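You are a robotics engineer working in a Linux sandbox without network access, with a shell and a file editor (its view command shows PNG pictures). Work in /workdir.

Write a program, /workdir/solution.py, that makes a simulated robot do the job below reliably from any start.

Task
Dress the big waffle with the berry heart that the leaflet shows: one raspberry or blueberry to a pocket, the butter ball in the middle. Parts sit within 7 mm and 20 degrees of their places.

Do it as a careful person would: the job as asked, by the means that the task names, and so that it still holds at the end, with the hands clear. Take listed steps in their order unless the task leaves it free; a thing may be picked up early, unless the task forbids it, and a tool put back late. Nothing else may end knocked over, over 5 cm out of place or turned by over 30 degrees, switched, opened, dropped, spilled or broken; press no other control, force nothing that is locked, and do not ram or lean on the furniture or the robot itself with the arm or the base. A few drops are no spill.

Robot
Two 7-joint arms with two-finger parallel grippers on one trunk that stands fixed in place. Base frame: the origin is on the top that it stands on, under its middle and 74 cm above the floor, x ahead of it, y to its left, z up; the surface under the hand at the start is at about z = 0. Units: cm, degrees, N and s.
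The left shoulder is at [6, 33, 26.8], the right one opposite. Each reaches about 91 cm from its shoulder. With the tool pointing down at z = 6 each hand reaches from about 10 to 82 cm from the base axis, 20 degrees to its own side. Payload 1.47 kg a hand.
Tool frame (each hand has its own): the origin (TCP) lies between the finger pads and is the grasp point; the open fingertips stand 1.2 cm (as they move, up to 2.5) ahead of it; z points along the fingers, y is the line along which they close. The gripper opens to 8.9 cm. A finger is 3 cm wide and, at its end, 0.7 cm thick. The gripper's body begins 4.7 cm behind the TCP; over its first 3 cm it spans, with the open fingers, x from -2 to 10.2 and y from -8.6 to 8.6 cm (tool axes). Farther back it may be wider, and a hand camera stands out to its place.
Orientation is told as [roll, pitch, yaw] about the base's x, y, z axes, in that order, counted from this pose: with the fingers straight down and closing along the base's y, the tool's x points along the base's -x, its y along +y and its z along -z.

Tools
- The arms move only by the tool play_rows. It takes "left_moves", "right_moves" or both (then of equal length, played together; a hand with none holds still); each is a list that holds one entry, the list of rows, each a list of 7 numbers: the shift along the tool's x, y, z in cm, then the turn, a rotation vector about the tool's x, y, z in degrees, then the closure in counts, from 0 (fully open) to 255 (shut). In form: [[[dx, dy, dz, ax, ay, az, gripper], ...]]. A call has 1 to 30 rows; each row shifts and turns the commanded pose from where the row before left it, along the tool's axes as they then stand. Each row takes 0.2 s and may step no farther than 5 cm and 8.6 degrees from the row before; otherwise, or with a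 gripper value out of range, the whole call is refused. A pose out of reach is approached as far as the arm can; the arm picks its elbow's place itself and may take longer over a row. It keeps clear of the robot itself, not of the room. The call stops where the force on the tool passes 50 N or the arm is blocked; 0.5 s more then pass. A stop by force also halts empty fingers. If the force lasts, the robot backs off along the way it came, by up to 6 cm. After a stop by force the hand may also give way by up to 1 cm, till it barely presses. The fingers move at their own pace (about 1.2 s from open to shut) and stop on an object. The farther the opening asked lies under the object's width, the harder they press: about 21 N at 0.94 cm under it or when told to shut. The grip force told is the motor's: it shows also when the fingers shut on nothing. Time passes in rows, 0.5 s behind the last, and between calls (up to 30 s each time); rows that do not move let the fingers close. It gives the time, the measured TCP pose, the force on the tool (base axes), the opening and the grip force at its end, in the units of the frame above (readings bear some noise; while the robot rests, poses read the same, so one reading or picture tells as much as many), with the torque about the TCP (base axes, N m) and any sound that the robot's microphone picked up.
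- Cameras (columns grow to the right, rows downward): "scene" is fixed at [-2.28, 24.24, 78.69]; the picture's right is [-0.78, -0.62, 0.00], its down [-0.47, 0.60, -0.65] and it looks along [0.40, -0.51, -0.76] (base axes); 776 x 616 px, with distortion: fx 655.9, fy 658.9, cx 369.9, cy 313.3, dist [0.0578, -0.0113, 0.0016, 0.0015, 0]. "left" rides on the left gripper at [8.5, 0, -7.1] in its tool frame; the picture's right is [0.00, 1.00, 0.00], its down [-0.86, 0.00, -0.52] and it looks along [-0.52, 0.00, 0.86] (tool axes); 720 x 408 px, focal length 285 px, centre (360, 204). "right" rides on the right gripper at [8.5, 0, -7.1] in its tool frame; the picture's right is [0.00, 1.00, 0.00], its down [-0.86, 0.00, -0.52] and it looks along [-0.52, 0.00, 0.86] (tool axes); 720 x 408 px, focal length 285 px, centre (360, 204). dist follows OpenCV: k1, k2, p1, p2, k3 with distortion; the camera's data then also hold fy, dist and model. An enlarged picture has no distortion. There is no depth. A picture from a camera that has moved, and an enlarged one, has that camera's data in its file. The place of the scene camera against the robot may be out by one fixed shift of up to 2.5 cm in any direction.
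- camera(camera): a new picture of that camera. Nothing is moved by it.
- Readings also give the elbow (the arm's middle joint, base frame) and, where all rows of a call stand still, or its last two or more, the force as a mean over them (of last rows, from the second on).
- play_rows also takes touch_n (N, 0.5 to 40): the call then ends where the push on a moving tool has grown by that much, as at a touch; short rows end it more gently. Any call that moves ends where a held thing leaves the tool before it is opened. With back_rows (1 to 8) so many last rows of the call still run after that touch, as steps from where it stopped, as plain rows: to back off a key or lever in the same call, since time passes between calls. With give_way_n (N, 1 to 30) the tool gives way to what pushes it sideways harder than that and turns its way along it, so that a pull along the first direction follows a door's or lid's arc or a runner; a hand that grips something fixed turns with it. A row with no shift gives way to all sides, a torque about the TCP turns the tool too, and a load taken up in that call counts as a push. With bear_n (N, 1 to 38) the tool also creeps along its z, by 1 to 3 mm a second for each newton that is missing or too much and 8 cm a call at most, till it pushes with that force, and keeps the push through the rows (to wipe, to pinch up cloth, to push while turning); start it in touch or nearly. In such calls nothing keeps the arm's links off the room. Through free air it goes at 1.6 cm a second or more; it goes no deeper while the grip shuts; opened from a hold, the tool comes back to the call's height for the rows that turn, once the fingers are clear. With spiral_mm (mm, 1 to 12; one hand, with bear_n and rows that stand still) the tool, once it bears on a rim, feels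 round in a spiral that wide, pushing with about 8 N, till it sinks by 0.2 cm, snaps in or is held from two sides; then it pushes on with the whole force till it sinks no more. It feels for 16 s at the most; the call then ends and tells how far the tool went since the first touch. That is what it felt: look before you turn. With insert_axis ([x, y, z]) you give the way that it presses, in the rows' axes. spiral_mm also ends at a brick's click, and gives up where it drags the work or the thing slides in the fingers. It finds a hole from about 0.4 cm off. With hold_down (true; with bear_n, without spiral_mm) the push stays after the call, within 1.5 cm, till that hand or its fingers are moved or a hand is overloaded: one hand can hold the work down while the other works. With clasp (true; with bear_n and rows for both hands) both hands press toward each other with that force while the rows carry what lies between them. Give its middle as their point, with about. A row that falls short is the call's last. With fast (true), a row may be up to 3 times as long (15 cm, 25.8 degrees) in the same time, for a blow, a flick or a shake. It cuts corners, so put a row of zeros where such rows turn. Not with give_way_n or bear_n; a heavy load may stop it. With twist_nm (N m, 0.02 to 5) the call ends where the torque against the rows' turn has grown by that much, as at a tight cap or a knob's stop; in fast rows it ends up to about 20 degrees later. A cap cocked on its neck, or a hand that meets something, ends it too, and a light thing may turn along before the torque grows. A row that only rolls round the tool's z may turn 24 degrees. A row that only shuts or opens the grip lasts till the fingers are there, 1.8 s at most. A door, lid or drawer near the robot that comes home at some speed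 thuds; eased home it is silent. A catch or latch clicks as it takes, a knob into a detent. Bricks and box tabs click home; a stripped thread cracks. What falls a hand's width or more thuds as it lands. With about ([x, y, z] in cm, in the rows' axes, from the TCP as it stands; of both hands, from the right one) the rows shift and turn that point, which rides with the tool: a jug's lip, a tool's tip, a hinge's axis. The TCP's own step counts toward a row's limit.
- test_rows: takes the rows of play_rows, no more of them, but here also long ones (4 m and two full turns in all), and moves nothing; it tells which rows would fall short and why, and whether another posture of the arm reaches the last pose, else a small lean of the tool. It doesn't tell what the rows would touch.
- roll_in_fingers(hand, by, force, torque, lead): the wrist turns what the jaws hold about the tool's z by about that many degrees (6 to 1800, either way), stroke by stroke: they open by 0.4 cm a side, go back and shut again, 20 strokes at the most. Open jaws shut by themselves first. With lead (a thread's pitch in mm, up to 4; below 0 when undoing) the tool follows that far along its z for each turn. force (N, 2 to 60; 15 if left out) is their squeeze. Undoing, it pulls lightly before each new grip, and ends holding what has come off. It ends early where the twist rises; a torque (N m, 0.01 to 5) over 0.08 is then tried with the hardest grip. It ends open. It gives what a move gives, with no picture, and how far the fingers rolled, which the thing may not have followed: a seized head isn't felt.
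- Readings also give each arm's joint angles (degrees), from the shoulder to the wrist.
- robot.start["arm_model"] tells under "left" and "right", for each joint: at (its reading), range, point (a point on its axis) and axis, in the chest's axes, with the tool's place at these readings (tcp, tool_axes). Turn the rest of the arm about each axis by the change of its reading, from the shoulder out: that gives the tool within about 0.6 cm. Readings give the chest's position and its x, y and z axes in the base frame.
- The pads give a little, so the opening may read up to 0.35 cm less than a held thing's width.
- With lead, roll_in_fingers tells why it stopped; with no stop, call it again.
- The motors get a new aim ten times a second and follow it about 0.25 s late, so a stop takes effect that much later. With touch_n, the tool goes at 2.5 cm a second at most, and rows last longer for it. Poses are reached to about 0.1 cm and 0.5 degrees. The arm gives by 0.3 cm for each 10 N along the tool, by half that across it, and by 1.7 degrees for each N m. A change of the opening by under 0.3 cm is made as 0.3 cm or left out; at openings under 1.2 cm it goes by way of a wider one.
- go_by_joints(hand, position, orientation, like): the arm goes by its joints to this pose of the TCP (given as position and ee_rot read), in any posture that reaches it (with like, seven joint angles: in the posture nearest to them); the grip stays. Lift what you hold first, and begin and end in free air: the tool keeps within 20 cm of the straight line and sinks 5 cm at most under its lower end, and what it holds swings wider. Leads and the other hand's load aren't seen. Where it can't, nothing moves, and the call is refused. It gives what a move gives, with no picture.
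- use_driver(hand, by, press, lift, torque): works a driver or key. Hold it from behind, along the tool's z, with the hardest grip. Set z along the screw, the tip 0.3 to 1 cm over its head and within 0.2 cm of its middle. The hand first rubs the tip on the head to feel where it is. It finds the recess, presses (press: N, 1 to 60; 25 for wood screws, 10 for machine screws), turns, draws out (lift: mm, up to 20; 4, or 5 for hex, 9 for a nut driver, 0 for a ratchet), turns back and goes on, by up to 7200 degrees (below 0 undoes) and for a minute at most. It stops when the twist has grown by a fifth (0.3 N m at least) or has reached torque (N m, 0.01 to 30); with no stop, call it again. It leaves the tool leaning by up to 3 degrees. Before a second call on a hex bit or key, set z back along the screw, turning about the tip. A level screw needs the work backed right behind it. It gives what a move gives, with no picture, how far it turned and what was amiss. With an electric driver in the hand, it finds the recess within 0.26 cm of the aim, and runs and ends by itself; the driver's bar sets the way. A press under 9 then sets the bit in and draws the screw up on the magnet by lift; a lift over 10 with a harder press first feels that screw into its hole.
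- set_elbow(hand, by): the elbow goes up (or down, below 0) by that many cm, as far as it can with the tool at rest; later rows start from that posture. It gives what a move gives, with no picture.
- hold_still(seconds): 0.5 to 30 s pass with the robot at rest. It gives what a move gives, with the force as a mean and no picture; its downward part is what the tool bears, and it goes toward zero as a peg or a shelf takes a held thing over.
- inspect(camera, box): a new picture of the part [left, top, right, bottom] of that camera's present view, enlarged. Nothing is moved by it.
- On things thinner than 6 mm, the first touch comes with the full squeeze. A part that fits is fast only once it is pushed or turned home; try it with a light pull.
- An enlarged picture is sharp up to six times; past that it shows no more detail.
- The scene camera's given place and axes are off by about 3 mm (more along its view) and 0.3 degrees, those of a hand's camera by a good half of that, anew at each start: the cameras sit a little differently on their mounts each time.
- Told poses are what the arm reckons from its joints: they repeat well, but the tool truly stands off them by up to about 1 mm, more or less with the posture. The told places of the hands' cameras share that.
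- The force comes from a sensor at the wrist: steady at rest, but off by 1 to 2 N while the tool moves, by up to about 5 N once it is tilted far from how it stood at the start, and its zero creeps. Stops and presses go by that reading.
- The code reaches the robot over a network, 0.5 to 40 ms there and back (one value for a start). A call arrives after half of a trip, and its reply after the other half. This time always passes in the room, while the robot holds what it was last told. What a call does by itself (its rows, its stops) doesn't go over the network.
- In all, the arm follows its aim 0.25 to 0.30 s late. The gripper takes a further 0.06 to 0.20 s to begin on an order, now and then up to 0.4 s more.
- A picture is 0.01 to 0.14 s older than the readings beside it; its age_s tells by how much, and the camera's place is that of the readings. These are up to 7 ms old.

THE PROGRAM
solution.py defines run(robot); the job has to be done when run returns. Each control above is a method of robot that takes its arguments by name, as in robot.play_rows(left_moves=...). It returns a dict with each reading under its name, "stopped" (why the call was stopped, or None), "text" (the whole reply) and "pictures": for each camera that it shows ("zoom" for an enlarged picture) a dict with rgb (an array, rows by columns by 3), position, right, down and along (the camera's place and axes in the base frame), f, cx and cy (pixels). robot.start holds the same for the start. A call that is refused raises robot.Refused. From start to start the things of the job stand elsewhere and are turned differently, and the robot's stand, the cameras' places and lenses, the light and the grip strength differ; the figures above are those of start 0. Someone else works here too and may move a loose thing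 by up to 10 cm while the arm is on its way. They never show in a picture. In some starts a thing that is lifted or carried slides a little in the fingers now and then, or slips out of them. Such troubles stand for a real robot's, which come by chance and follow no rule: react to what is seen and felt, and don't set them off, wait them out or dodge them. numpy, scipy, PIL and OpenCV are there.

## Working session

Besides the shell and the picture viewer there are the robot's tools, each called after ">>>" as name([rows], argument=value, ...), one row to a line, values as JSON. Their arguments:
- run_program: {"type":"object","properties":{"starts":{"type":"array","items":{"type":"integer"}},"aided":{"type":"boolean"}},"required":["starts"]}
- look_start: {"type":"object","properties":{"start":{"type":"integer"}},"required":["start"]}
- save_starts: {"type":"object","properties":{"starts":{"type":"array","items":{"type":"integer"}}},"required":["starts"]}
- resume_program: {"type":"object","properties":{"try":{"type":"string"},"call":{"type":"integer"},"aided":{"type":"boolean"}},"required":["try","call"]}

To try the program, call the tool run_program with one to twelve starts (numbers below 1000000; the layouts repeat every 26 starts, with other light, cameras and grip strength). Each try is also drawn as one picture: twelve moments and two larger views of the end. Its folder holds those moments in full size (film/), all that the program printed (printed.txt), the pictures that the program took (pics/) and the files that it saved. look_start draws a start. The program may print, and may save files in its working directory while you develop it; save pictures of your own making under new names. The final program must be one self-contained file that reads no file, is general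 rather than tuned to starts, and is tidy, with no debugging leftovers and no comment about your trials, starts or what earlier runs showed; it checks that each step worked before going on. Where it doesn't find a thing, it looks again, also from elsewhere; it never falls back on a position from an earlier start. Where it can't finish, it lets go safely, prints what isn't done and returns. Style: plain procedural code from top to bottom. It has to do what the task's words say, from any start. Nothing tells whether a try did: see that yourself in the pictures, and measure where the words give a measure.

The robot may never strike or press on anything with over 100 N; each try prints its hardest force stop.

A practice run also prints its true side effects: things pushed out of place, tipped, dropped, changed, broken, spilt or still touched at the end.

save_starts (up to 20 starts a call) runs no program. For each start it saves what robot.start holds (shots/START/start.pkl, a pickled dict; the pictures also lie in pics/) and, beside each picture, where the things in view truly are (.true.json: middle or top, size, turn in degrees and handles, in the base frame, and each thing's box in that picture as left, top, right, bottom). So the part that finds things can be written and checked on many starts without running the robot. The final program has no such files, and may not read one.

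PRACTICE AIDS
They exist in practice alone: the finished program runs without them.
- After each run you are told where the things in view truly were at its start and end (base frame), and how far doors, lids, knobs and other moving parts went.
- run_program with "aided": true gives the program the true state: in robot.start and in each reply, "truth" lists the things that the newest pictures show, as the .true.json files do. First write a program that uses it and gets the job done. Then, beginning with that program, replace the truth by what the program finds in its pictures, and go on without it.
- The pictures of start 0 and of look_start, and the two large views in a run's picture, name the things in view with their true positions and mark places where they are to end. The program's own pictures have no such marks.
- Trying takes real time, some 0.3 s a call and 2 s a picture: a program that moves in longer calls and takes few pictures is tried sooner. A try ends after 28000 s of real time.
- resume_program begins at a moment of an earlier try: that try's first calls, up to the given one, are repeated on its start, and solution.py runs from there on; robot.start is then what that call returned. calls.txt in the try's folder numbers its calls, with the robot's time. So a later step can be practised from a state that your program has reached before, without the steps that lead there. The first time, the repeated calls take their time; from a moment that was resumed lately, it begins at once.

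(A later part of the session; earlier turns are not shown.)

```bash
cd /workdir && cmp solution.py bak2/final_v2.py && echo SAME && wc -l solution.py && ls runs | tail -5
```

```text
SAME
1053 solution.py
078_start346
078_start348
078_start353
078_start357
078_start358
```

```bash
cd /workdir && sed -n 1,420p solution.py
```

```text
"""Dresses the big waffle with the leaflet's berry heart, using the right hand and its camera.

The hand looks over the table, then takes the parts one by one with a light grip and lowers each
into its pocket. Whenever a step does not go as planned, and at the end, it looks everything over anew.
"""
import cv2
import numpy as np
from scipy.ndimage import map_coordinates
from scipy.optimize import least_squares, minimize
from scipy.spatial.distance import cdist
from scipy.spatial.transform import Rotation

# ---------------------------------------------------------------- the arm
# A pose is (tip, yaw, lean): the point between the fingertips, the hand's heading, and
# how far its body leans toward that heading (a turn about the closing line).
DOWN = np.diag([-1.0, 1.0, -1.0])
TIP = 2.48                        # fingertips ahead of the TCP, jaws nearly shut
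BASE = np.array([6.0, -33.0])     # the right arm's base axis
AJAR = 170                        # closure that leaves 3 cm between the fingers
PARKED = np.array([46.0, 42.0, 35.0])
# Joint angles that lead, high over the table, into the posture with the wrist turned
# outward. In it the hand comes close to the arm's own base, whatever its heading.
POSTURES = ([-20, -45, 15, 125, 75, 90, 40], [-25, -25, 65, 112, 150, -40, 30],
            [-75, 22, 120, 135, 157, -58, 30])

state = {}


def call(robot, control, **arguments):
    state['reply'] = getattr(robot, control)(**arguments)
    return state['reply']


def axes(yaw, lean, roll=0.0):
    return Rotation.from_euler('xyz', [roll, lean, yaw], degrees=True).as_matrix() @ DOWN


def tool_frame(hand='right'):
    roll, lean, yaw = state['reply'][hand + '_ee_rot']
    return np.array(state['reply'][hand + '_position'], float), axes(yaw, lean, roll)


def polar(point):
    x, y = np.asarray(point)[:2] - BASE
    return np.hypot(x, y), np.degrees(np.arctan2(y, x))


def within_wrist(yaw, point):
    """The same heading, counted within the one turn that the wrist has at that point."""
    middle = polar(point)[1] + 32
    return (yaw - middle + 180) % 360 - 180 + middle


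def present_pose():
    tcp, frame = tool_frame()
    tip = tcp + TIP * frame[:, 2]
    _, lean, yaw = state['reply']['right_ee_rot']
    return tip, within_wrist(yaw, tip), lean


def between(start, end, step, turn):
    """Poses from start to end; long ways go round the arm's base instead of across it."""
    (a, yaw_a, lean_a), (b, yaw_b, lean_b) = start, end
    (radius_a, angle_a), (radius_b, angle_b) = polar(a), polar(b)
    swing = np.radians(angle_b - angle_a)
    length = np.linalg.norm([swing * max(radius_a, radius_b), radius_b - radius_a, b[2] - a[2]])
    twist = np.hypot(yaw_b - yaw_a, lean_b - lean_a)
    count = int(np.ceil(max((length + np.radians(twist) * TIP) / step, twist / turn, 1)))
    poses = []
    for t in np.arange(1, count + 1) / count:
        tip = a + t * (b - a)
        if length > 10:
            angle = np.radians(angle_a) + t * swing
            radius = radius_a + t * (radius_b - radius_a)
            tip[:2] = BASE + radius * np.array([np.cos(angle), np.sin(angle)])
        poses.append((tip, yaw_a + t * (yaw_b - yaw_a), lean_a + t * (lean_b - lean_a)))
    return poses


def rows_for(hand, poses, closure):
    tcp, frame = tool_frame(hand)
    rows = []
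    for tip, yaw, lean in poses:
        new_frame = axes(yaw, lean)
        new_tcp = tip - TIP * new_frame[:, 2]
        rotation = Rotation.from_matrix(frame.T @ new_frame).as_rotvec(degrees=True)
        rows.append([*(frame.T @ (new_tcp - tcp)).tolist(), *rotation.tolist(), closure])
        tcp, frame = new_tcp, new_frame
    return rows


def rows_through(route, step, turn):
    legs = zip([present_pose(), *route], route)
    return rows_for('right', [pose for a, b in legs for pose in between(a, b, step, turn)], state['closure'])


def move(robot, route, step=4.5, **options):
    """Goes through the poses of the route. Returns why it did not get to their end, or None."""
    rows = rows_through(route, step, 7.5) + [[0] * 6 + [state['closure']]]
    pieces = int(np.linalg.norm(rows[0][3:6]) / 8.4 + np.linalg.norm(rows[0][:3]) / 50) + 1
    rows[:1] = [[*(value / pieces for value in rows[0][:6]), state['closure']]] * pieces
    for first in range(0, len(rows), 30):
        reply = call(robot, 'play_rows', right_moves=[rows[first:first + 30]], **options)
        if reply['stopped'] or 'out of reach' in reply['text']:
            return reply['stopped'] or 'out of reach'
    return 'fell short' if np.linalg.norm(present_pose()[0] - route[-1][0]) > 0.8 else None


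def closure_for(gap):
    return int(round(255 * (1 - gap / 8.88)))


def gap_at(closure):
    return 8.88 * (1 - closure / 255)


def in_reach(robot, route):
    for coarseness in (1, 1.4, 2, 3, 5):
        rows = rows_through(route, 3 * coarseness, 10 * coarseness)
        if len(rows) <= 30:
            break
    return 'every row is in reach' in robot.test_rows(right_moves=[rows[:30]])['text']


def set_jaws(robot, closure):
    state['closure'] = closure
    return call(robot, 'play_rows', right_moves=[[[0] * 6 + [closure]]])


def park_left_arm(robot):
    """Swings the left arm aside, stretched out so that its elbow stays in front."""
    tcp, frame = tool_frame('left')
    start, yaw = tcp + TIP * frame[:, 2], state['reply']['left_ee_rot'][2]
    above = np.array([np.clip(start[0], 42, 46), start[1] + 3, 34])
    tips = [*np.linspace(start, above, 6)[1:], *np.linspace(above, PARKED, 13)[1:]]
    poses = [(tip, heading, 0.0) for tip, heading in zip(tips, np.linspace(yaw, yaw + 50, len(tips)))]
    call(robot, 'play_rows', left_moves=[rows_for('left', poses, 0)])


def tool_at(model, joints):
    """The TCP and the tool's axes at these joint angles."""
    tcp, frame = np.array(model['tcp']), np.array(model['tool_axes']).T
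    for i in reversed(range(7)):
        turn = Rotation.from_rotvec(np.array(model['axis'][i]) * (joints[i] - model['at'][i]), degrees=True)
        tcp, frame = turn.apply(tcp - model['point'][i]) + model['point'][i], turn.as_matrix() @ frame
    return tcp + state['reply']['chest position'], frame


def take_posture(robot, postures):
    """Goes through these postures by the joints, as far as the arm agrees to."""
    for goal in np.array(postures, float):
        start = np.array(state['reply']['right_joint angles'])
        count = int(np.abs(goal - start).max() / 55) + 1
        for joints in np.linspace(start, goal, count + 1)[1:]:
            tcp, frame = tool_at(robot.start['arm_model']['right'], joints)
            try:
                call(robot, 'go_by_joints', hand='right', position=tcp.tolist(), like=joints.tolist(),
                     orientation=Rotation.from_matrix(frame @ DOWN).as_euler('xyz', degrees=True).tolist())
            except robot.Refused as refusal:
                print('The arm keeps its posture:', refusal)
                return


# ---------------------------------------------------------------- seeing the parts
# radius, height of the middle when it stands, closure that just clears it
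KINDS = {'butter ball': (0.92, 0.90, 199), 'blueberry': (0.79, 0.75, 205), 'raspberry': (0.93, 1.00, 199)}
# What the fingers hide of the hand camera's picture (pixels).
FINGERS = np.array([(292, 228), (428, 228), (445, 262), (480, 322), (600, 410), (120, 410), (240, 322),
                    (275, 262)], np.int32)


def table_white(pictures):
    """The colour of the lit table, from the bright surfaces that fill most of these pictures."""
    pixels = np.concatenate([p['rgb'][:220:4, ::4].reshape(-1, 3) for p in pictures]).astype(float) + 1
    pixels = pixels[pixels.max(1) < 250]
    pixels = pixels[pixels[:, 1] >= np.median(pixels[:, 1])]
    return (np.median(pixels / pixels[:, 1:2], axis=0) * np.median(pixels[:, 1])).astype(np.float32)


def camera_on_tool(pictures):
    """The camera's place and axes in the tool's frame, as a mean over what these pictures tell."""
    told = np.mean([np.array([p['position'] - p['tool'][0], p['right'], p['down'], p['along']]) @ p['tool'][1]
                    for p in pictures], axis=0)
    return told[0], told[1:].T


def make_view(picture, enlarged=False):
    """A picture's camera, and its redness and blueness: log ratios that shade changes little."""
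    (tcp, frame), (place, camera_axes) = picture['tool'], state['camera']
    rgb = cv2.GaussianBlur(picture['rgb'].astype(np.float32), (0, 0), 3.0 if enlarged else 0.9) / state['white'] + 0.025
    view = {'rgb': picture['rgb'], 'red': np.log(rgb[..., 0] / rgb[..., 1]),
            'blue': np.log(rgb[..., 2] / rgb[..., 1]), 'light': rgb[..., 1],
            'f': picture['f'], 'centre': np.array([picture['cx'], picture['cy']]) - 0.5,
            'told': (tcp + frame @ place, frame @ camera_axes), 'free': np.ones(rgb.shape[:2], np.uint8)}
    if not enlarged:
        cv2.fillPoly(view['free'], [FINGERS], 0)
    return mount(view, state['mount'])


def mount(view, error):
    """Corrects a view for the shift and turn with which the camera sits on its mount."""
    position, frame = view['told']
    view['eye'] = position + frame @ error[:3]
    view['axes'] = frame @ Rotation.from_rotvec(error[3:], degrees=True).as_matrix()
    return view


def project(view, points):
    local = (np.asarray(points, float) - view['eye']) @ view['axes']
    return view['centre'] + view['f'] * local[..., :2] / np.maximum(local[..., 2:], 1e-3)


def sample(view, image, points):
    """The image's values where these points show; nan where they are hidden or outside."""
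    pixels = project(view, points).reshape(-1, 2)
    height, width = image.shape
    column, row = np.clip(np.rint(pixels), 0, [width - 1, height - 1]).astype(int).T
    values = map_coordinates(image, pixels.T[::-1], output=float, order=1, cval=np.nan)
    return np.where(view['free'][row, column], values, np.nan).reshape(np.shape(points)[:-1])


def colour_margin(view, kind):
    """Above 0 where a pixel has the colour of that kind."""
    red, blue = view['red'], view['blue']
    if kind == 'raspberry':
        return np.minimum(red + 0.6 * blue - 0.36, red - 0.36)
    if kind == 'blueberry':
        gloom = np.clip(np.log(0.3 / view['light']), 0, 0.9)
        return np.minimum(blue + 0.9 * red, blue - 0.7 * red) - 0.11 + 0.17 * gloom
    return np.minimum(np.minimum(-0.27 - blue, blue + 1.0), -3 * (red + 0.3 * blue))


def fit_cone(rays, slack):
    """The cone that most of these unit rays lie on: axis, half angle, and which rays do."""
    picks = np.random.default_rng(0).integers(len(rays), size=(60, 2))
    triples = (picks[:, :1] + np.arange(3) * (len(rays) // 10 + picks[:, 1:] // 4)) % len(rays)
    normals = np.linalg.pinv(rays[triples]).sum(2)
    normals /= np.linalg.norm(normals, axis=1, keepdims=True)
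    angles = np.arccos(np.clip(normals @ rays.T, -1, 1))
    near = np.abs(angles - angles[np.arange(60), triples[:, 0], None]) < slack
    on = near[near.sum(1).argmax()]
    for _ in range(3):
        axis = np.linalg.lstsq(rays[on], np.ones(on.sum()), rcond=None)[0]
        axis /= np.linalg.norm(axis)
        angle = np.arccos(np.clip(rays @ axis, -1, 1))
        half = angle[on].mean()
        on = np.abs(angle - half) <= max(slack, np.abs(angle - half)[on].min())
    return axis, half, on


def find_balls(view, kind):
    """Round patches of that kind's colour: their direction in the camera's axes, and distance."""
    margin = colour_margin(view, kind)
    mask = cv2.morphologyEx((margin > 0).astype(np.uint8), cv2.MORPH_OPEN, np.ones((3, 3), np.uint8))
    usable = cv2.erode(view['free'], np.ones((3, 3), np.uint8), borderValue=0)
    balls = []
    for contour in cv2.findContours(mask & view['free'], cv2.RETR_LIST, cv2.CHAIN_APPROX_NONE)[0]:
        area = -cv2.contourArea(contour, oriented=True)
        pixels = contour[:, 0]
        pixels = pixels[usable[pixels[:, 1], pixels[:, 0]] > 0]
        rays = np.c_[(pixels - view['centre']) / view['f'], np.ones(len(pixels))]
        rays /= np.linalg.norm(rays, axis=1, keepdims=True)
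        size = min(np.sqrt(max(area, 0) / np.pi), 0.08 * view['f'])
        for _ in range(10 if area > 30 else 0):
            if len(rays) < 2.2 * size + 8:
                break
            axis, half, on = fit_cone(rays, (0.75 + 0.035 * size) / view['f'])
            across = np.cross(axis, [0, 1, 0])
            across = np.array([across, np.cross(axis, across)]) / np.linalg.norm(across)
            sectors = np.arctan2(*(across @ rays[on].T)) * 6 / np.pi
            outline = len(np.unique(np.floor(sectors))) / 12
            rays = rays[~on]
            turn = np.arange(12) * np.pi / 6
            ring = axis + 0.6 * np.tan(half) * np.c_[np.cos(turn), np.sin(turn)] @ across
            inside = np.vstack([ring, axis, axis])
            spots = view['centre'] + view['f'] * inside[:, :2] / inside[:, 2:]
            filled = (map_coordinates(margin, spots.T[::-1], order=1, cval=1) > 0).mean()
            if outline >= 0.5 and filled > 0.86 and half * view['f'] > 3:
                distance = KINDS[kind][0] / np.sin(half + 0.8 / view['f'])
                tint = map_coordinates(view['blue'] - view['red'], spots.T[::-1], order=1, mode='nearest')
                balls.append({'view': view, 'ray': axis, 'distance': distance, 'outline': outline,
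                              'vivid': abs(tint.mean()) > 0.17})
    return balls


def direction(ball):
    return ball['view']['axes'] @ ball['ray']


def meeting_point(balls):
    across = [np.eye(3) - np.outer(direction(b), direction(b)) for b in balls]
    return np.linalg.lstsq(sum(across), sum(a @ b['view']['eye'] for a, b in zip(across, balls)), rcond=None)[0]


def agrees(ball, point, slack=0.55):
    way = point - ball['view']['eye']
    along = way @ direction(ball)
    return np.linalg.norm(way - along * direction(ball)) < slack and 0.78 < along / ball['distance'] < 1.22


def triangulate(views, kind):
    """Parts of that kind that two or more views agree on, in place and size, low over the table."""
    balls = [ball for view in views for ball in find_balls(view, kind)]
    found = []
    for i, first in enumerate(balls):
        for second in balls[:i]:
            if first['view'] is second['view'] or direction(first) @ direction(second) > 0.985:
                continue
            point = meeting_point([first, second])
            if 0.1 < point[2] < 5.6 and agrees(first, point) and agrees(second, point):
                found.append([k for k, ball in enumerate(balls) if agrees(ball, point)])
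    parts, used = [], set()
    for group in sorted(found, key=lambda group: -sum(balls[k]['outline'] for k in group)):
        if not used & set(group):
            used |= set(group)
            sightings = [balls[k] for k in group]
            point = meeting_point(sightings)
            new = all(np.linalg.norm(point - part['at']) > 1.3 for part in parts)
            if new and any(ball['vivid'] for ball in sightings):
                parts.append({'kind': kind, 'at': point, 'sightings': sightings, 'misses': [], 'moves': 0})
    return parts


def likeness(view, kind):
    return np.clip(colour_margin(view, kind) / (0.2 if kind == 'raspberry' else 0.1), -1, 1)


def best_fit(view, kind, places):
    """The place at which a part's outline fits the picture best, and how well (1 is clean)."""
    way = places - view['eye']
    first = np.cross(way, view['axes'][:, 1])
    second = np.cross(way, first)
    first, second = (v / np.linalg.norm(v, axis=1, keepdims=True) for v in (first, second))
    turn = np.arange(20)[:, None, None] * np.pi / 10
    spokes = KINDS[kind][0] * (np.cos(turn) * first + np.sin(turn) * second)
    rings = places + np.multiply.outer([0.5, 0.78, 0.92, 1.08, 1.22], spokes)
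    values = sample(view, likeness(view, kind), rings)
    scores = np.array([1, 1, 1, -1.5, -1.5]) @ np.nan_to_num(values).mean(1) / 6
    return places[scores.argmax()], scores.max()


def flat_grid(centre, reach, step):
    offsets = np.arange(-reach, reach + step / 2, step)
    return centre + np.array([(x, y, 0) for x in offsets for y in offsets])


def pinpoint(view, kind, guess, reach=0.9):
    """Where, at the guessed height, a part shows near the guess; None if it doesn't."""
    place, _ = best_fit(view, kind, flat_grid(guess, reach, 0.1))
    place, score = best_fit(view, kind, flat_grid(place, 0.1, 0.025))
    return place if score > 0.3 else None


def slide_seen(view, kind, expected, frame):
    """How far along the pads a held part shows from its expected place: the less of what its two free edges tell."""
    slides = np.arange(-1.2, 1.21, 0.02)
    places = expected + np.outer(slides, frame[:, 0])
    up = np.cross(places - view['eye'], frame[:, 1])
    up /= np.linalg.norm(up, axis=1, keepdims=True)
    turn = np.radians(np.r_[-50:51:10, 130:231:10])[:, None, None]
    spokes = KINDS[kind][0] * (np.cos(turn) * up + np.sin(turn) * frame[:, 1])
    rings = places + np.multiply.outer([0.72, 0.8, 0.9, 1.1, 1.2], spokes)
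    colours = np.stack([sample(view, image, rings)
                        for image in (np.log(view['light']), 2 * view['red'], 2 * view['blue'])], -1)

    def contrast(a, b):
        return np.tanh(np.nan_to_num(np.linalg.norm(colours[a] - colours[b], axis=-1)) / 0.8)

    inside = np.nan_to_num(sample(view, likeness(view, kind), rings[1]))
    told = []
    for edge in np.split(contrast(2, 3) + contrast(1, 4) - contrast(0, 2) + inside / 4, 2):
        scores = edge.mean(0) - 0.1 * np.abs(slides)
        weights = np.clip(scores - scores.max() + 0.15, 0, None) * (np.abs(slides - slides[scores.argmax()]) < 0.25)
        told.append(abs(slides @ weights / weights.sum() - 0.04))
    return min(told)


# ---------------------------------------------------------------- seeing the table
CELL = 0.2
MAP = np.stack(np.meshgrid(np.arange(-6, 68, CELL), np.arange(-66, 32, CELL), indexing='ij'), -1)
WAFFLE_RADIUS, WAFFLE_TOP, POCKET_FLOOR, PITCH = 9.5, 3.2, 2.4, 2.7
PLATE_RADIUS, PLATE_FLOOR, PLATE_RIM = 12.0, 0.6, 1.6
TRAY_HALF, TRAY_CORNER, TRAY_FLOOR, TRAY_RIM = np.array([15.55, 7.55]), 2.0, 0.4, 1.1
LEAFLET_HALF, LEAFLET_SLOPE = 21.0, 0.4


def at_height(xy, z):
    return np.concatenate([xy, np.broadcast_to(z, np.shape(xy)[:-1])[..., None]], -1)


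def to_local(place, xy):
    """Table coordinates in the axes of a thing that stands at place = (x, y, degrees)."""
    cos, sin = np.cos(np.radians(place[2])), np.sin(np.radians(place[2]))
    return (np.asarray(xy)[..., :2] - place[:2]) @ np.array([[cos, -sin], [sin, cos]])


def to_table(place, uv):
    return to_local(np.array([0, 0, -place[2]]), uv) + place[:2]


def from_above(views, feature, z):
    return np.array([sample(view, feature(view), at_height(MAP, z)) for view in views])


def mean_seen(values):
    return np.nansum(values, 0) / np.maximum(np.isfinite(values).sum(0), 1)


def match(image, template, reach, angles, allowed=True):
    """The place (x, y, degrees) at which the template fits the map best, and the score."""
    offsets = np.arange(-round(reach / CELL), round(reach / CELL) + 1) * CELL
    patch = np.stack(np.meshgrid(offsets, offsets, indexing='ij'), -1)
    best = None, -np.inf
    for angle in angles:
        kernel = template(to_local(np.array([0, 0, angle]), patch)).astype(np.float32)
        scores = cv2.filter2D(np.nan_to_num(image).astype(np.float32), -1, kernel / np.abs(kernel).sum(),
                              borderType=cv2.BORDER_CONSTANT)
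        scores = np.where(allowed, scores, -np.inf)
        if scores.max() > best[1]:
            best = np.array([*MAP.reshape(-1, 2)[scores.argmax()], angle]), scores.max()
```

```bash
cd /workdir && sed -n 420,740p solution.py
```

```text
            best = np.array([*MAP.reshape(-1, 2)[scores.argmax()], angle]), scores.max()
    return best


def outside_tray(uv):
    """The distance from the tray's outline; below 0 inside it."""
    beyond = np.abs(uv) - TRAY_HALF + TRAY_CORNER
    return np.linalg.norm(np.maximum(beyond, 0), axis=-1) + np.minimum(beyond.max(-1), 0) - TRAY_CORNER


def find_tray(views):
    """The tray is a cooler white than the table."""
    def template(uv):
        distance = outside_tray(uv)
        return np.where(np.abs(distance) < 1.2, -np.tanh(distance / 0.1), 0)

    cool = np.fmax.reduce(from_above(views, lambda v: v['blue'] - v['red'], TRAY_RIM - 0.2))
    cool = np.clip(cool - 0.05, -0.05, 0.05) / 0.05
    place, _ = match(cool, template, 19, range(-90, 90, 4))
    place, score = match(cool, template, 19, place[2] + np.arange(-3, 3.1, 0.75))
    return place if score > 0.3 else None


def find_leaflet(views, waffle):
    """The leaflet's foot shows as a long, thin, dark line behind the waffle."""
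    def dark_line(light):
        return np.clip(np.minimum(np.roll(light, 3, 0), np.roll(light, -3, 0)) / light - 1, 0, 0.15) / 0.15

    lines = mean_seen(np.array([dark_line(m) for m in from_above(views, lambda v: v['light'], 0.1)]))
    behind = (MAP[..., 0] > waffle[0] + PLATE_RADIUS) & (np.abs(MAP[..., 1] - waffle[1]) < 28)
    return match(lines, lambda uv: (np.abs(uv[..., 0]) < 0.25) & (np.abs(uv[..., 1]) < LEAFLET_HALF), 22,
                 np.arange(-12, 12.1, 1), behind)[0]


def part_coloured(view):
    return np.maximum.reduce([colour_margin(view, kind) for kind in KINDS]) > 0


def find_waffle(views):
    """A golden disc in a blue ring, then the grid of its pockets."""
    def golden_or_blue(view):
        return 1.0 * ((view['blue'] < -0.4) | part_coloured(view)) - 1.0 * (view['red'] < -0.17)

    def template(uv):
        radius = np.linalg.norm(uv, axis=-1)
        return 1.0 * (radius < WAFFLE_RADIUS - 0.4) - 2.5 * (np.abs(radius - WAFFLE_RADIUS - 1.3) < 0.8)

    place, score = match(mean_seen(from_above(views, golden_or_blue, 2.2)), template, 13, [0])
    if score < 0.2:
        return None
    nearest = sorted(views, key=lambda view: -np.isfinite(pocket_pattern(view, place)[1]).sum()
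                     / np.linalg.norm(view['eye'][:2] - place[:2] + 1e-6).clip(12))
    return fit_pockets(nearest[0], place, range(-45, 45, 2))


def pocket_pattern(view, place):
    """Points on the waffle's top and how like a pocket they look: paler than the ridges, or darker in shade."""
    grid = flat_grid(at_height(place[:2], WAFFLE_TOP), 8.4, 0.12).reshape(141, 141, 3)
    covered = cv2.dilate(cv2.morphologyEx(part_coloured(view).astype(np.uint8), cv2.MORPH_OPEN, np.ones((5, 5))),
                         np.ones((7, 7)))
    ridge = view['red'] + 0.07 * np.log(view['light'])
    ridge = sample(view, np.where((covered > 0) | (view['blue'] > -0.3), np.nan, ridge), grid)
    ridge[np.linalg.norm(grid[..., :2] - place[:2], axis=-1) > 8.4] = np.nan
    weight, total = (cv2.GaussianBlur(a, (0, 0), 14) for a in (np.isfinite(ridge) * 1.0, np.nan_to_num(ridge)))
    return grid, total / np.maximum(weight, 1e-6) - ridge


def fit_pockets(view, guess, angles):
    """The waffle's middle pocket and its grid's turn, within half a pocket of the guess."""
    grid, pale = pocket_pattern(view, guess)
    top, pale = grid[np.isfinite(pale)], pale[np.isfinite(pale)]
    if len(top) < 3000:
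        return None
    floor = top + (top - view['eye']) * (WAFFLE_TOP - POCKET_FLOOR) / (view['eye'][2] - WAFFLE_TOP)

    def waves(angle):
        return pale @ np.exp(2j * np.pi * to_local(np.array([*guess[:2], angle]), (top + floor) / 2) / PITCH)

    def misfit(place):
        pocket = np.rint(to_local(place, top) / PITCH) * PITCH
        inside = np.minimum(1.06 - np.abs(to_local(place, top) - pocket),
                            0.88 - np.abs(to_local(place, floor) - pocket))
        return -np.corrcoef(np.tanh(inside.min(1) / 0.12), pale)[0, 1]

    angle = max(angles, key=lambda angle: np.abs(waves(angle)).sum())
    start = np.array([*to_table(np.array([*guess[:2], angle]), np.angle(waves(angle)) * PITCH / 2 / np.pi), angle])
    result = minimize(misfit, start, method='Nelder-Mead', options={
        'initial_simplex': start + np.vstack([np.zeros(3), np.diag([0.15, 0.15, 1.0])]), 'xatol': 0.01, 'fatol': 1e-3})
    return result.x if result.fun < -0.5 else None


def ground_height(world, xy):
    """The height of the table, the tray's floor or the plate at that spot."""
    radius = np.linalg.norm(xy[:2] - world['waffle'][:2])
    if radius < PLATE_RADIUS:
        return np.interp(radius, [WAFFLE_RADIUS, PLATE_RADIUS], [PLATE_FLOOR, PLATE_RIM])
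    on_tray = world['tray'] is not None and outside_tray(to_local(world['tray'], xy)) < 0
    return TRAY_FLOOR if on_tray else 0.0


def standing_height(world, part):
    return ground_height(world, part['at']) + KINDS[part['kind']][1]


def find_mount_error(world, views):
    """The camera's error on its mount with which the sight lines of the standing parts meet best."""
    groups = [([b for b in part['sightings'] if b['outline'] > 0.9], standing_height(world, part))
              for part in world['parts']]

    def misses(error):
        for view in views:
            mount(view, error)
        result = [error / 0.18]
        for balls, height in groups:
            if len(balls) > 1:
                spots = np.array([b['view']['eye'][:2] + direction(b)[:2] / direction(b)[2]
                                  * (height - b['view']['eye'][2]) for b in balls])
                weights = np.array([[direction(b)[2] ** 2] for b in balls])
                result.append(((spots - (spots * weights).sum(0) / weights.sum()) * weights).ravel() / 0.06)
        return np.concatenate(result)

    error = least_squares(misses, np.zeros(6), loss='soft_l1').x
    misses(error)
    return error


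# ---------------------------------------------------------------- planning
# The heart, in the leaflet's order: kind, pockets away from the robot, pockets to the left.
HEART = [('butter ball', 0, 0),
         ('blueberry', 0, 1), ('blueberry', 0, -1), ('blueberry', 1, 1), ('blueberry', 1, -1), ('blueberry', -1, 0),
         ('raspberry', 1, 0), ('raspberry', 2, 1), ('raspberry', 2, -1), ('raspberry', 1, 2), ('raspberry', 1, -2),
         ('raspberry', 0, 2), ('raspberry', 0, -2), ('raspberry', -1, 1), ('raspberry', -1, -1), ('raspberry', -2, 0)]
TRAVEL = 7.5      # fingertip height at which a held part clears the dressed waffle
BITE = 0.22       # how far the fingertips reach past a part's middle
# Leans, with their bites, for parts that the upright hand cannot get at.
LEANS = [(-12, BITE), (-24, BITE), (15, BITE), (30, BITE), (45, BITE), (53, 0.2), (53, 0.1), (55, 0.0)]


def pocket_place(world, pocket, kind):
    return at_height(to_table(world['waffle'], np.array(pocket) * PITCH), POCKET_FLOOR + KINDS[kind][1])


def ring(centre, radius, z, count=None):
    turn = np.linspace(0, 2 * np.pi, count or int(radius * 14), endpoint=False)
    return at_height(centre[:2] + radius * np.c_[np.cos(turn), np.sin(turn)], z)


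def tray_rim():
    around = ring(np.zeros(2), 1, 0, 480)[:, :2]
    around = around / np.abs(around).max(1, keepdims=True) * TRAY_HALF
    inner = np.clip(around, TRAY_CORNER - TRAY_HALF, TRAY_HALF - TRAY_CORNER)
    return inner + (around - inner) / np.linalg.norm(around - inner, axis=1, keepdims=True) * (TRAY_CORNER - 0.15)


def leaflet_points(world):
    along, up = np.meshgrid(np.arange(-LEAFLET_HALF - 1, LEAFLET_HALF + 2, 2), np.arange(0, 30, 2))
    return at_height(to_table(world['leaflet'], np.stack([up * LEAFLET_SLOPE, along], -1)), up).reshape(-1, 3)


def obstacles(world, near, ignore=None, reach=13):
    """Balls (x, y, z, radius) that stand for what the hand must not touch around that spot."""
    waffle = world['waffle']
    groups = [(np.array([part['at']]), KINDS[part['kind']][0]) for part in world['parts'] if part is not ignore]
    groups += [(ring(waffle, PLATE_RADIUS - 0.1, PLATE_RIM - 0.2), 0.25),
               (ring(waffle, PLATE_RADIUS - 1.0, PLATE_RIM - 0.6), 0.2), (world['clutter'], 0.3)]
    groups += [(ring(waffle, radius, WAFFLE_TOP - 0.6), 0.45) for radius in WAFFLE_RADIUS - np.arange(0.4, 9, 1.5)]
    groups += [(ring(waffle, WAFFLE_RADIUS - 0.4, WAFFLE_TOP - 1.5), 0.45)]
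    if world['tray'] is not None:
        groups.append((at_height(to_table(world['tray'], tray_rim()), TRAY_RIM - 0.2), 0.24))
    balls = np.vstack([np.c_[points, np.full(len(points), radius)] for points, radius in groups])
    balls = balls[np.linalg.norm(balls[:, :2] - near[:2], axis=1) < reach]
    leaflet = leaflet_points(world)
    return np.vstack([balls, np.c_[leaflet, np.full(len(leaflet), 1.5)]])


def clearance(pose, balls, gap=2.5):
    """The room between the hand, its fingers that far apart, and the nearest of these balls."""
    tip, yaw, lean = pose
    x, y, z = ((balls[:, :3] - tip) @ axes(yaw, lean)).T
    y, back = np.abs(y), -z
    # x from, x to, y from, y to, rounding, behind the tips from, to
    pieces = np.array([(-1.5, 1.5, 0.7, gap / 2 + 0.75, 0, 0, 2.1), (-1.5, 1.5, 0.7, gap / 2 + 1.8, 0, 2.1, 4.6),
                       (-2, 2, 0, 5.8, 0, 4.6, 10.2), (0, 10.3, 0, 2, 0, 7.2, 11.5), (0, 0, 0, 1.5, 4.2, 10.2, 21),
                       (0, 0, 0, 0, 8, 21, 24), (0, 0, 0, 0, 11.5, 24, 31)]).T[..., None]
    across = np.hypot(x - np.clip(x, pieces[0], pieces[1]), y - np.clip(y, pieces[2], pieces[3])) - pieces[4]
    distance = np.hypot(np.maximum(across, 0), back - np.clip(back, pieces[5], pieces[6]))
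    return (distance.min(0) - balls[:, 3]).min()


def strain(pose):
    """A rough measure of how far a pose lies outside what the arm can take; 0 inside."""
    tip, yaw, lean = pose
    frame = axes(yaw, lean)
    wrist = polar(tip - 27.2 * frame[:, 2])[0] + 7.6 * frame[2, 2] ** 2
    corners = [(x, y, 0) for x in (-1.5, 1.5) for y in (-1.9, 1.9)]
    hand = tip + np.array([*corners, (0, 5, -6), (0, -5, -6), (10, 0, -9), (0, 0, -20)]) @ frame.T
    to_base = np.linalg.norm(hand[:, :2] - BASE, axis=1) - [7.6, 7.6, 7.6, 7.6, 9, 9, 9, 16]
    to_post = np.linalg.norm(hand[:, :2], axis=1) - [5, 5, 5, 5, 7, 7, 7, 9]
    roll = abs(yaw - polar(tip)[1] - 32)
    return sum(max(0, over) for over in (wrist - 61, 21 - wrist, -6 * to_base.min(), -to_post.min(), (roll - 150) / 8))


def awkward_by_plate(pose):
    """How far the hand, and its camera's line of sight, reach into the plate that juts from the trunk's post."""
    tip, yaw, lean = pose
    points = [(4.3, 0, -8), (0, 0, 0), (0, 5, -6), (0, -5, -6), (10, 0, -9)]
    x, y, _ = (tip + np.array(points) @ axes(yaw, lean).T).T
    sight, *hand = np.clip(4.7 - np.hypot(x - np.clip(x, 0, 4.8), y), 0, None)
    return sight + 0.5 * max(hand)


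def backed_off(pose, distance):
    tip, yaw, lean = pose
    return tip - distance * axes(yaw, lean)[:, 2], yaw, lean


def hover_for(pose):
    return backed_off(pose, max(6.0, TRAVEL - pose[0][2]) if pose[0][2] < 2.5 or pose[2] else TRAVEL - pose[0][2])


def raised(pose):
    return np.array([*pose[0][:2], max(pose[0][2], TRAVEL)]), pose[1], pose[2]


def drawn_in(pose):
    """The pose moved to where the hand has room to turn."""
    radius, angle = polar(pose[0])
    radius, angle = np.clip(radius, 24, 30 if pose[2] else 34), np.radians(np.clip(angle, -20, 55))
    tip = at_height(BASE + radius * np.array([np.cos(angle), np.sin(angle)]), max(pose[0][2], TRAVEL + 1))
    return tip, pose[1], pose[2]


def find_route(robot, world, goal, then=()):
    """A way to the goal that the arm can go, clear of the leaflet, and from there on through `then`."""
    start = present_pose()
    balls = np.c_[leaflet_points(world), np.full(len(leaflet_points(world)), 1.0)]
    level = [(drawn_in(pose)[0], pose[1], 0.0) for pose in (start, goal)]
    least = min(0, clearance(start, balls), clearance(goal, balls)) - 0.3
    for middle in ([], [drawn_in(start), *level, drawn_in(goal)]):
        route = [raised(start), *middle, raised(goal), goal]
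        poses = [pose for a, b in zip(route, route[1:]) for pose in between(a, b, 3, 15)]
        if all(clearance(pose, balls) > least for pose in poses) and in_reach(robot, [*route, *then]):
            return route
    return None


def holding_pose(place, yaw, lean, offset):
    """The pose in which a part at `offset` (tool axes, from the fingertips) is at that place."""
    return place - axes(yaw, lean) @ offset, yaw, lean


def crowding(room):
    return np.clip(np.array([0.7, 0.2, 0.03]) - room, 0, None) @ [2.5, 12, 30]


def grasps(kind):
    """Leans, each with the part's place on the pads: off their middle as far as their lower corners need."""
    result = [(0, np.array([along, 0, -BITE])) for along in (0, 0.6, -0.6, 1.0, -1.0)]
    for lean, bite in LEANS:
        drop = KINDS[kind][1] - 0.12 - bite * np.cos(np.radians(lean))
        along = max(0, 1.5 - drop / abs(np.sin(np.radians(lean))))
        result.append((lean, np.array([-np.sign(lean) * along, 0, -bite])))
    return result


def grasp_choices(world, part):
    """(yaw, lean, offset, closure on the way down) of the grasps of a part, the best first.

    Headings near those at which the part was missed before come later."""
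    balls = obstacles(world, part['at'], part, 26)
    narrow = KINDS[part['kind']][2] - 16
    radius, first = polar(part['at'])
    if radius > 16 and world['tray'] is not None:
        first = world['tray'][2]
    choices = []
    for yaw in within_wrist(first + np.arange(0, 360, 15), part['at']):
        for lean, offset in grasps(part['kind']):
            along, bite = offset[0], -offset[2]
            if 'pocket' in part:
                offset[2] = min(-0.02, WAFFLE_TOP + 0.04 - part['at'][2])
            pose = holding_pose(part['at'], yaw, lean, offset)
            room, wide_room = (min(clearance(pose, balls, gap), clearance(backed_off(pose, 3), balls, gap))
                               for gap in (gap_at(narrow), gap_at(AJAR)))
            cost = crowding(room) + 0.8 * (strain(pose) + along ** 2) + awkward_by_plate(pose) + abs(yaw + 30) / 250
            cost += sum(1.5 * max(0, np.cos(np.radians(yaw - missed))) ** 2 for missed in part['misses'])
            cost += (2.0 + abs(lean) / 40 + 8 * (BITE - bite)) if lean else 0
            if room > -0.25 and not (lean and 'pocket' in part):
                choices.append((cost, yaw, lean, offset, AJAR if wide_room > 0.45 else narrow))
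    return [choice[1:] for choice in sorted(choices, key=lambda choice: choice[0])]


def free_spots(world):
    """Places on the bare table or tray, on the parts' side of the waffle, the roomiest first."""
    spots = MAP[::6, ::6].reshape(-1, 2)
    radius = np.linalg.norm(spots - BASE, axis=1)
    spots = spots[(radius > 20) & (radius < 44) & (spots[:, 0] > 13) & (spots[:, 1] > world['waffle'][1])]
    balls = obstacles(world, BASE, reach=60)
    room = (cdist(spots, balls[:, :2]) - balls[:, 3]).min(1)
    awkward = np.abs(np.linalg.norm(spots - BASE, axis=1) - 29) / 10 + np.clip(spots[:, 0] - 34, 0, None) / 5
    return spots[np.argsort(awkward - np.minimum(room, 4.5))]


# ---------------------------------------------------------------- looking about
LOOKOUTS = [((31, -38, 15), 0, 10), ((33, -16, 15), 0, 5), ((33, 4, 15), 0, 5), ((21, -9, 16), 75, 10),
            ((37, 4, 20), 180, 20), ((24, 7, 20), 180, 5), ((16, -9, 19), 180, 5), ((22, -18, 18), 130, 0),
            ((35, -24, 20), 180, 20)]
MORE_LOOKOUTS = [((24, -46, 16), -60, 0), ((36, -32, 14), 20, 10), ((38, -8, 14), -20, 5), ((26, 12, 15), 90, 0),
                 ((16, 10, 16), 200, 0), ((14, -14, 14), 215, 0), ((28, -8, 14), -80, 10)]


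def snap(robot):
    return dict(robot.camera(camera='right')['pictures']['right'], tool=tool_frame())


def close_up(robot, view, point):
    """The present view around that point, enlarged six times."""
    column, row = np.clip(project(view, point), [60, 34], [660, 374]).astype(int).tolist()
    picture = robot.inspect(camera='right', box=[column - 60, row - 34, column + 60, row + 34])['pictures']['zoom']
    return make_view(dict(picture, tool=tool_frame()), enlarged=True)
```

```bash
cd /workdir && sed -n 740,1053p solution.py
```

```text
def draw_back(robot):
    """Lifts the hand to where it has room, and brings the arm back into its usual posture."""
    for share in (0, 0.3, 1):
        (tip, yaw, lean), goal = present_pose(), drawn_in(present_pose())[0]
        move(robot, [(at_height(tip[:2] + share * (goal - tip)[:2], goal[2]), yaw, lean)])
    tip, yaw, _ = present_pose()
    move(robot, [(at_height(tip[:2], 18), yaw, 0.0)])
    if present_pose()[0][2] > 14:
        take_posture(robot, POSTURES[-1:])


def pictures_from(robot, lookouts):
    pictures = []
    for tip, yaw, lean in lookouts:
        move(robot, [(np.array(tip, float), yaw, lean)])
        pictures.append(snap(robot))
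    return pictures


def find_clutter(world, views):
    """Points on whatever else lies about: spots that no view shows as bare table or tray."""
    def bareness(view):
        return view['light'] * ((np.abs(view['red']) < 0.25) & (np.abs(view['blue']) < 0.4))

    seen = from_above(views, bareness, 0.7)
    brightest = np.nan_to_num(np.fmax.reduce(seen)).astype(np.float32)
    around = cv2.morphologyEx(brightest, cv2.MORPH_CLOSE, np.ones((45, 45)))
    taken = (brightest < 0.66 * around + 0.02) & (np.isfinite(seen).sum(0) > 1)
    taken &= np.linalg.norm(MAP - world['waffle'][:2], axis=-1) > PLATE_RADIUS + 1.5
    taken &= (np.linalg.norm(MAP - BASE, axis=-1) > 14) & (MAP[..., 0] > 9)
    taken &= to_local(world['leaflet'], MAP)[..., 0] < -0.5
    for part in world['parts']:
        taken &= np.linalg.norm(MAP - part['at'][:2], axis=-1) > 2.0
    taken = cv2.morphologyEx(taken.astype(np.uint8), cv2.MORPH_OPEN, np.ones((5, 5)))
    return at_height(MAP[::3, ::3][taken[::3, ::3] > 0], 1.4)


def understand(pictures):
    """What these pictures show: the parts, the waffle, the tray, the leaflet and the clutter."""
    first = 'calibrated' not in state
    if first:
        state.update(white=table_white(pictures), camera=camera_on_tool(pictures))
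    views = [make_view(picture) for picture in pictures]
    world = {'waffle': find_waffle(views), 'tray': find_tray(views),
             'parts': [part for kind in KINDS for part in triangulate(views, kind)]}
    if world['waffle'] is None:
        return None
    if first:
        state.update(mount=find_mount_error(world, views), calibrated=True)
        return understand(pictures)
    for part in world['parts']:
        pocket = tuple(np.rint(to_local(world['waffle'], part['at']) / PITCH).astype(int).tolist())
        if np.linalg.norm(part['at'] - pocket_place(world, pocket, part['kind'])) < 0.6 and np.hypot(*pocket) < 3.3:
            part['pocket'] = pocket
            part['at'][2] = pocket_place(world, pocket, part['kind'])[2]
        elif abs(part['at'][2] - standing_height(world, part)) < 0.45:
            part['at'][2] = standing_height(world, part)
    world['leaflet'] = find_leaflet(views, world['waffle'])
    world['clutter'] = find_clutter(world, views)
    return world


def missing(world):
    kinds = [part['kind'] for part in world['parts']]
    return [kind for kind in KINDS if kinds.count(kind) < sum(entry[0] == kind for entry in HEART)]


def survey(robot, before):
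    """Looks over the whole table. Parts that are still where they were keep their list of missed picks."""
    if before is not None:
        draw_back(robot)
    if not holds():
        state.pop('held', None)
        set_jaws(robot, AJAR)
    pictures = []
    for lookouts in (LOOKOUTS, MORE_LOOKOUTS):
        pictures += pictures_from(robot, lookouts)
        world = understand(pictures)
        if world is not None:
            world['parts'] += [state['held']] if holds() else []
            if not missing(world):
                break
    for part in world['parts'] if world and before else []:
        part['misses'] = [yaw for old in before['parts'] if np.linalg.norm(old['at'] - part['at']) < 0.4
                          for yaw in old['misses']]
    return world


# ---------------------------------------------------------------- handling
def holds():
    return 'held' in state and state['reply']['right_grip_force'] > 0.45


def grip(robot, kind, opened):
    """Closes on a soft part with 2 to 3 N. Says whether it is between the fingers.

    Jaws that stop short of the opening asked may go on to their full squeeze. So a short
    order sets them closing, and the next row asks for the width at which they will stop:
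    a change too small to be made, which leaves the light press as it is."""
    clear = KINDS[kind][2]
    for press in (9, 10, 11):
        set_jaws(robot, clear)
        reply = call(robot, 'play_rows', right_moves=[[[0, 0, -0.1, 0, 0, 0, clear + press],
                                                      [0, 0, 0.1, 0, 0, 0, clear + 4]]])
        reply = set_jaws(robot, closure_for(reply['right_opening']))
        if reply['right_grip_force'] > 1.1:
            return True
        set_jaws(robot, opened)
    return False


def creep(robot, pose):
    """Goes the last of the way gently. Returns by how much it fell short."""
    if not move(robot, [backed_off(pose, 2.0)], step=0.5, touch_n=5):
        move(robot, [pose], step=0.2, touch_n=3.5)
    return np.linalg.norm(present_pose()[0] - pose[0])


def has_slid(robot, view, part):
    """Whether the held part has left the place between the fingers at which it was taken."""
    tcp, frame = tool_frame()
    expected = tcp + frame @ (part['offset'] + [0, 0, TIP])
    return slide_seen(close_up(robot, view, expected), part['kind'], expected, frame) > 0.21


def route_to_grasp(robot, world, part, choice):
    yaw, lean, offset, opened = choice
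    state['closure'] = opened
    grasp = holding_pose(part['at'], yaw, lean, offset)
    return find_route(robot, world, hover_for(grasp), [grasp])


def pick(robot, world, part):
    """Picks the part up, noting in it how it sits in the fingers. Says whether that worked."""
    choices = grasp_choices(world, part)
    if not any(route_to_grasp(robot, world, part, choice) for choice in choices[:5]):
        draw_back(robot)
    tries = 0
    for choice in choices:
        yaw, lean, offset, opened = choice
        route = tries < 3 and route_to_grasp(robot, world, part, choice)
        if not route:
            continue
        tries += 1
        if move(robot, route):
            return False
        place = pinpoint(make_view(snap(robot)), part['kind'], part['at'])
        if place is None:
            return False
        part['at'] = place
        grasp = holding_pose(place, yaw, lean, offset)
        if not in_reach(robot, [grasp]):
            continue
        if creep(robot, grasp) < 0.3 and grip(robot, part['kind'], opened):
            tcp, frame = tool_frame()
            state['held'] = part
            part.update(offset=((place - tcp) @ frame - [0, 0, TIP]) * [1, 0, 1], lean=lean)
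            part.pop('pocket', None)
            if move(robot, [backed_off(grasp, 1.5), hover_for(grasp)], step=1.5):
                draw_back(robot)
            return holds()
        move(robot, [backed_off(grasp, 2.5), hover_for(grasp)], step=1.5)
    return False


def lower_and_let_go(robot, pose):
    """Lets go only if the hand has got down to the pose with its part. Says whether it did."""
    if creep(robot, pose) > 0.5 or not holds():
        move(robot, [hover_for(pose)], step=1.5)
        return False
    set_jaws(robot, closure_for(state['reply']['right_opening'] + 0.5))
    del state['held']
    move(robot, [backed_off(pose, 1.6)], step=0.5)
    move(robot, [hover_for(pose)])
    return True


def lowering_pose(place, part, yaw):
    """The pose that has the held part upright just over that place, and the fingers' corners off the ground."""
    tip, yaw, lean = holding_pose(place + [0, 0, 0.1], yaw, part['lean'], part['offset'])
    lowest = place[2] - KINDS[part['kind']][1] + 0.12 + 1.5 * abs(np.sin(np.radians(lean)))
    return at_height(tip[:2], max(tip[2], lowest)), yaw, lean


def way_to_free_spot(robot, world, part):
    """A free place for the held part, the pose that stands it there, and the route; None if there is none."""
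    for xy in free_spots(world)[:90:3]:
        place = at_height(xy, ground_height(world, xy) + KINDS[part['kind']][1])
        balls = obstacles(world, place, part, 26)
        poses = [lowering_pose(place, part, yaw) for yaw in polar(xy)[1] + np.arange(-120, 181, 20)]
        poses = [pose for pose in poses if clearance(pose, balls) > 0.5]
        for pose in sorted(poses, key=lambda pose: strain(pose) + abs(pose[1] - present_pose()[1]) / 90)[:4]:
            route = find_route(robot, world, hover_for(pose), [pose])
            if route:
                return place, pose, route
    return None


def set_down(robot, world, part):
    """Stands the held part on a free spot, from where it can be taken anew. Says whether that worked."""
    way = way_to_free_spot(robot, world, part)
    if way is None:
        return False
    place, pose, route = way
    if move(robot, route) or not holds() or not lower_and_let_go(robot, pose):
        return False
    found = pinpoint(make_view(snap(robot)), part['kind'], place, 2.0)
    if found is not None:
        part.update(at=found, moves=part['moves'] + 1)
    return found is not None


def seating_pose(world, pocket, kind, yaw, offset):
    tip, yaw, lean = holding_pose(pocket_place(world, pocket, kind), yaw, 0.0, offset)
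    return np.array([*tip[:2], max(tip[2] + 0.1, WAFFLE_TOP + 0.18)]), yaw, lean


def put_in_pocket(robot, world, part, pocket):
    kind = part['kind']
    balls = obstacles(world, pocket_place(world, pocket, kind), part)
    balls = balls[balls[:, 2] > WAFFLE_TOP - 0.3]
    poses = [seating_pose(world, pocket, kind, world['waffle'][2] + turn, part['offset']) for turn in (0, -90, 90, 180)]
    held_yaw = present_pose()[1]
    for pose in sorted(poses, key=lambda pose: crowding(clearance(pose, balls, 2.3)) + abs(pose[1] - held_yaw) / 2000):
        route = find_route(robot, world, hover_for(pose), [pose])
        if route:
            break
    else:
        return set_down(robot, world, part)
    if move(robot, route) or not holds():
        return False
    view = make_view(snap(robot))
    if part['moves'] < 2 and has_slid(robot, view, part):
        return set_down(robot, world, part)
    waffle = find_waffle([view])
    if waffle is None or np.linalg.norm(waffle[:2] - world['waffle'][:2]) > 0.6:
        return False
    world['waffle'] = (world['waffle'] + waffle) / 2
    if not lower_and_let_go(robot, seating_pose(world, pocket, kind, pose[1], part['offset'])):
        return False
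    place = pinpoint(make_view(snap(robot)), kind, pocket_place(world, pocket, kind), 0.5)
    if place is not None:
        part.update(at=place, pocket=pocket)
    return place is not None


def in_heart(part):
    return (part['kind'], *part.get('pocket', ())) in HEART


def empty_pockets(world):
    filled = [part['pocket'] for part in world['parts'] if in_heart(part)]
    return [entry for entry in HEART if entry[1:] not in filled]


def next_part(world):
    """The part to take next: what lies astray on the waffle, then the kinds in the leaflet's order."""
    wanted = [entry[0] for entry in empty_pockets(world)]

    def rank(part):
        astray = np.linalg.norm(part['at'][:2] - world['waffle'][:2]) < WAFFLE_RADIUS
        return (not astray, wanted.index(part['kind']), len(part['misses']), polar(part['at'])[0])

    loose = [part for part in world['parts'] if not in_heart(part) and part['kind'] in wanted]
    return min((part for part in loose if len(part['misses']) < 6), key=rank, default=None)


def next_step(robot, world):
    """Brings one part nearer to its place. Says whether all went as planned."""
    if not holds():
        part = next_part(world)
        if part is None or part['moves'] > 2:
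            return False
        if not pick(robot, world, part):
            part['misses'].append(present_pose()[1])
            return False
    part = state['held']
    pockets = [entry[1:] for entry in empty_pockets(world) if entry[0] == part['kind']]
    if pockets and not part['lean']:
        return put_in_pocket(robot, world, part, pockets[0])
    return set_down(robot, world, part)


def work(robot, world):
    """Takes step after step for as long as they go as planned."""
    try:
        for _ in range(3 * len(HEART)):
            if not empty_pockets(world) or not next_step(robot, world):
                return
    except robot.Refused as refusal:
        print('A move was refused:', refusal)


def run(robot):
    state.clear()
    state.update(reply=robot.start, closure=AJAR, mount=np.zeros(6))
    park_left_arm(robot)
    take_posture(robot, POSTURES)
    world = survey(robot, None) or survey(robot, None)
    if world is None:
        print('Not done: the waffle was not found, and nothing was moved.')
        return
    fewest, idle = len(HEART), 0
    while empty_pockets(world) and idle < 10:
        work(robot, world)
        world = survey(robot, world) or world
        idle = 0 if len(empty_pockets(world)) < fewest else idle + 1
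        fewest = min(fewest, len(empty_pockets(world)))
    if holds():
        set_down(robot, world, state['held'])
        draw_back(robot)
    for kind, away, left in empty_pockets(world):
        print(f'Not done: no {kind} sits in the pocket {away} ahead and {left} left of the middle.')
```

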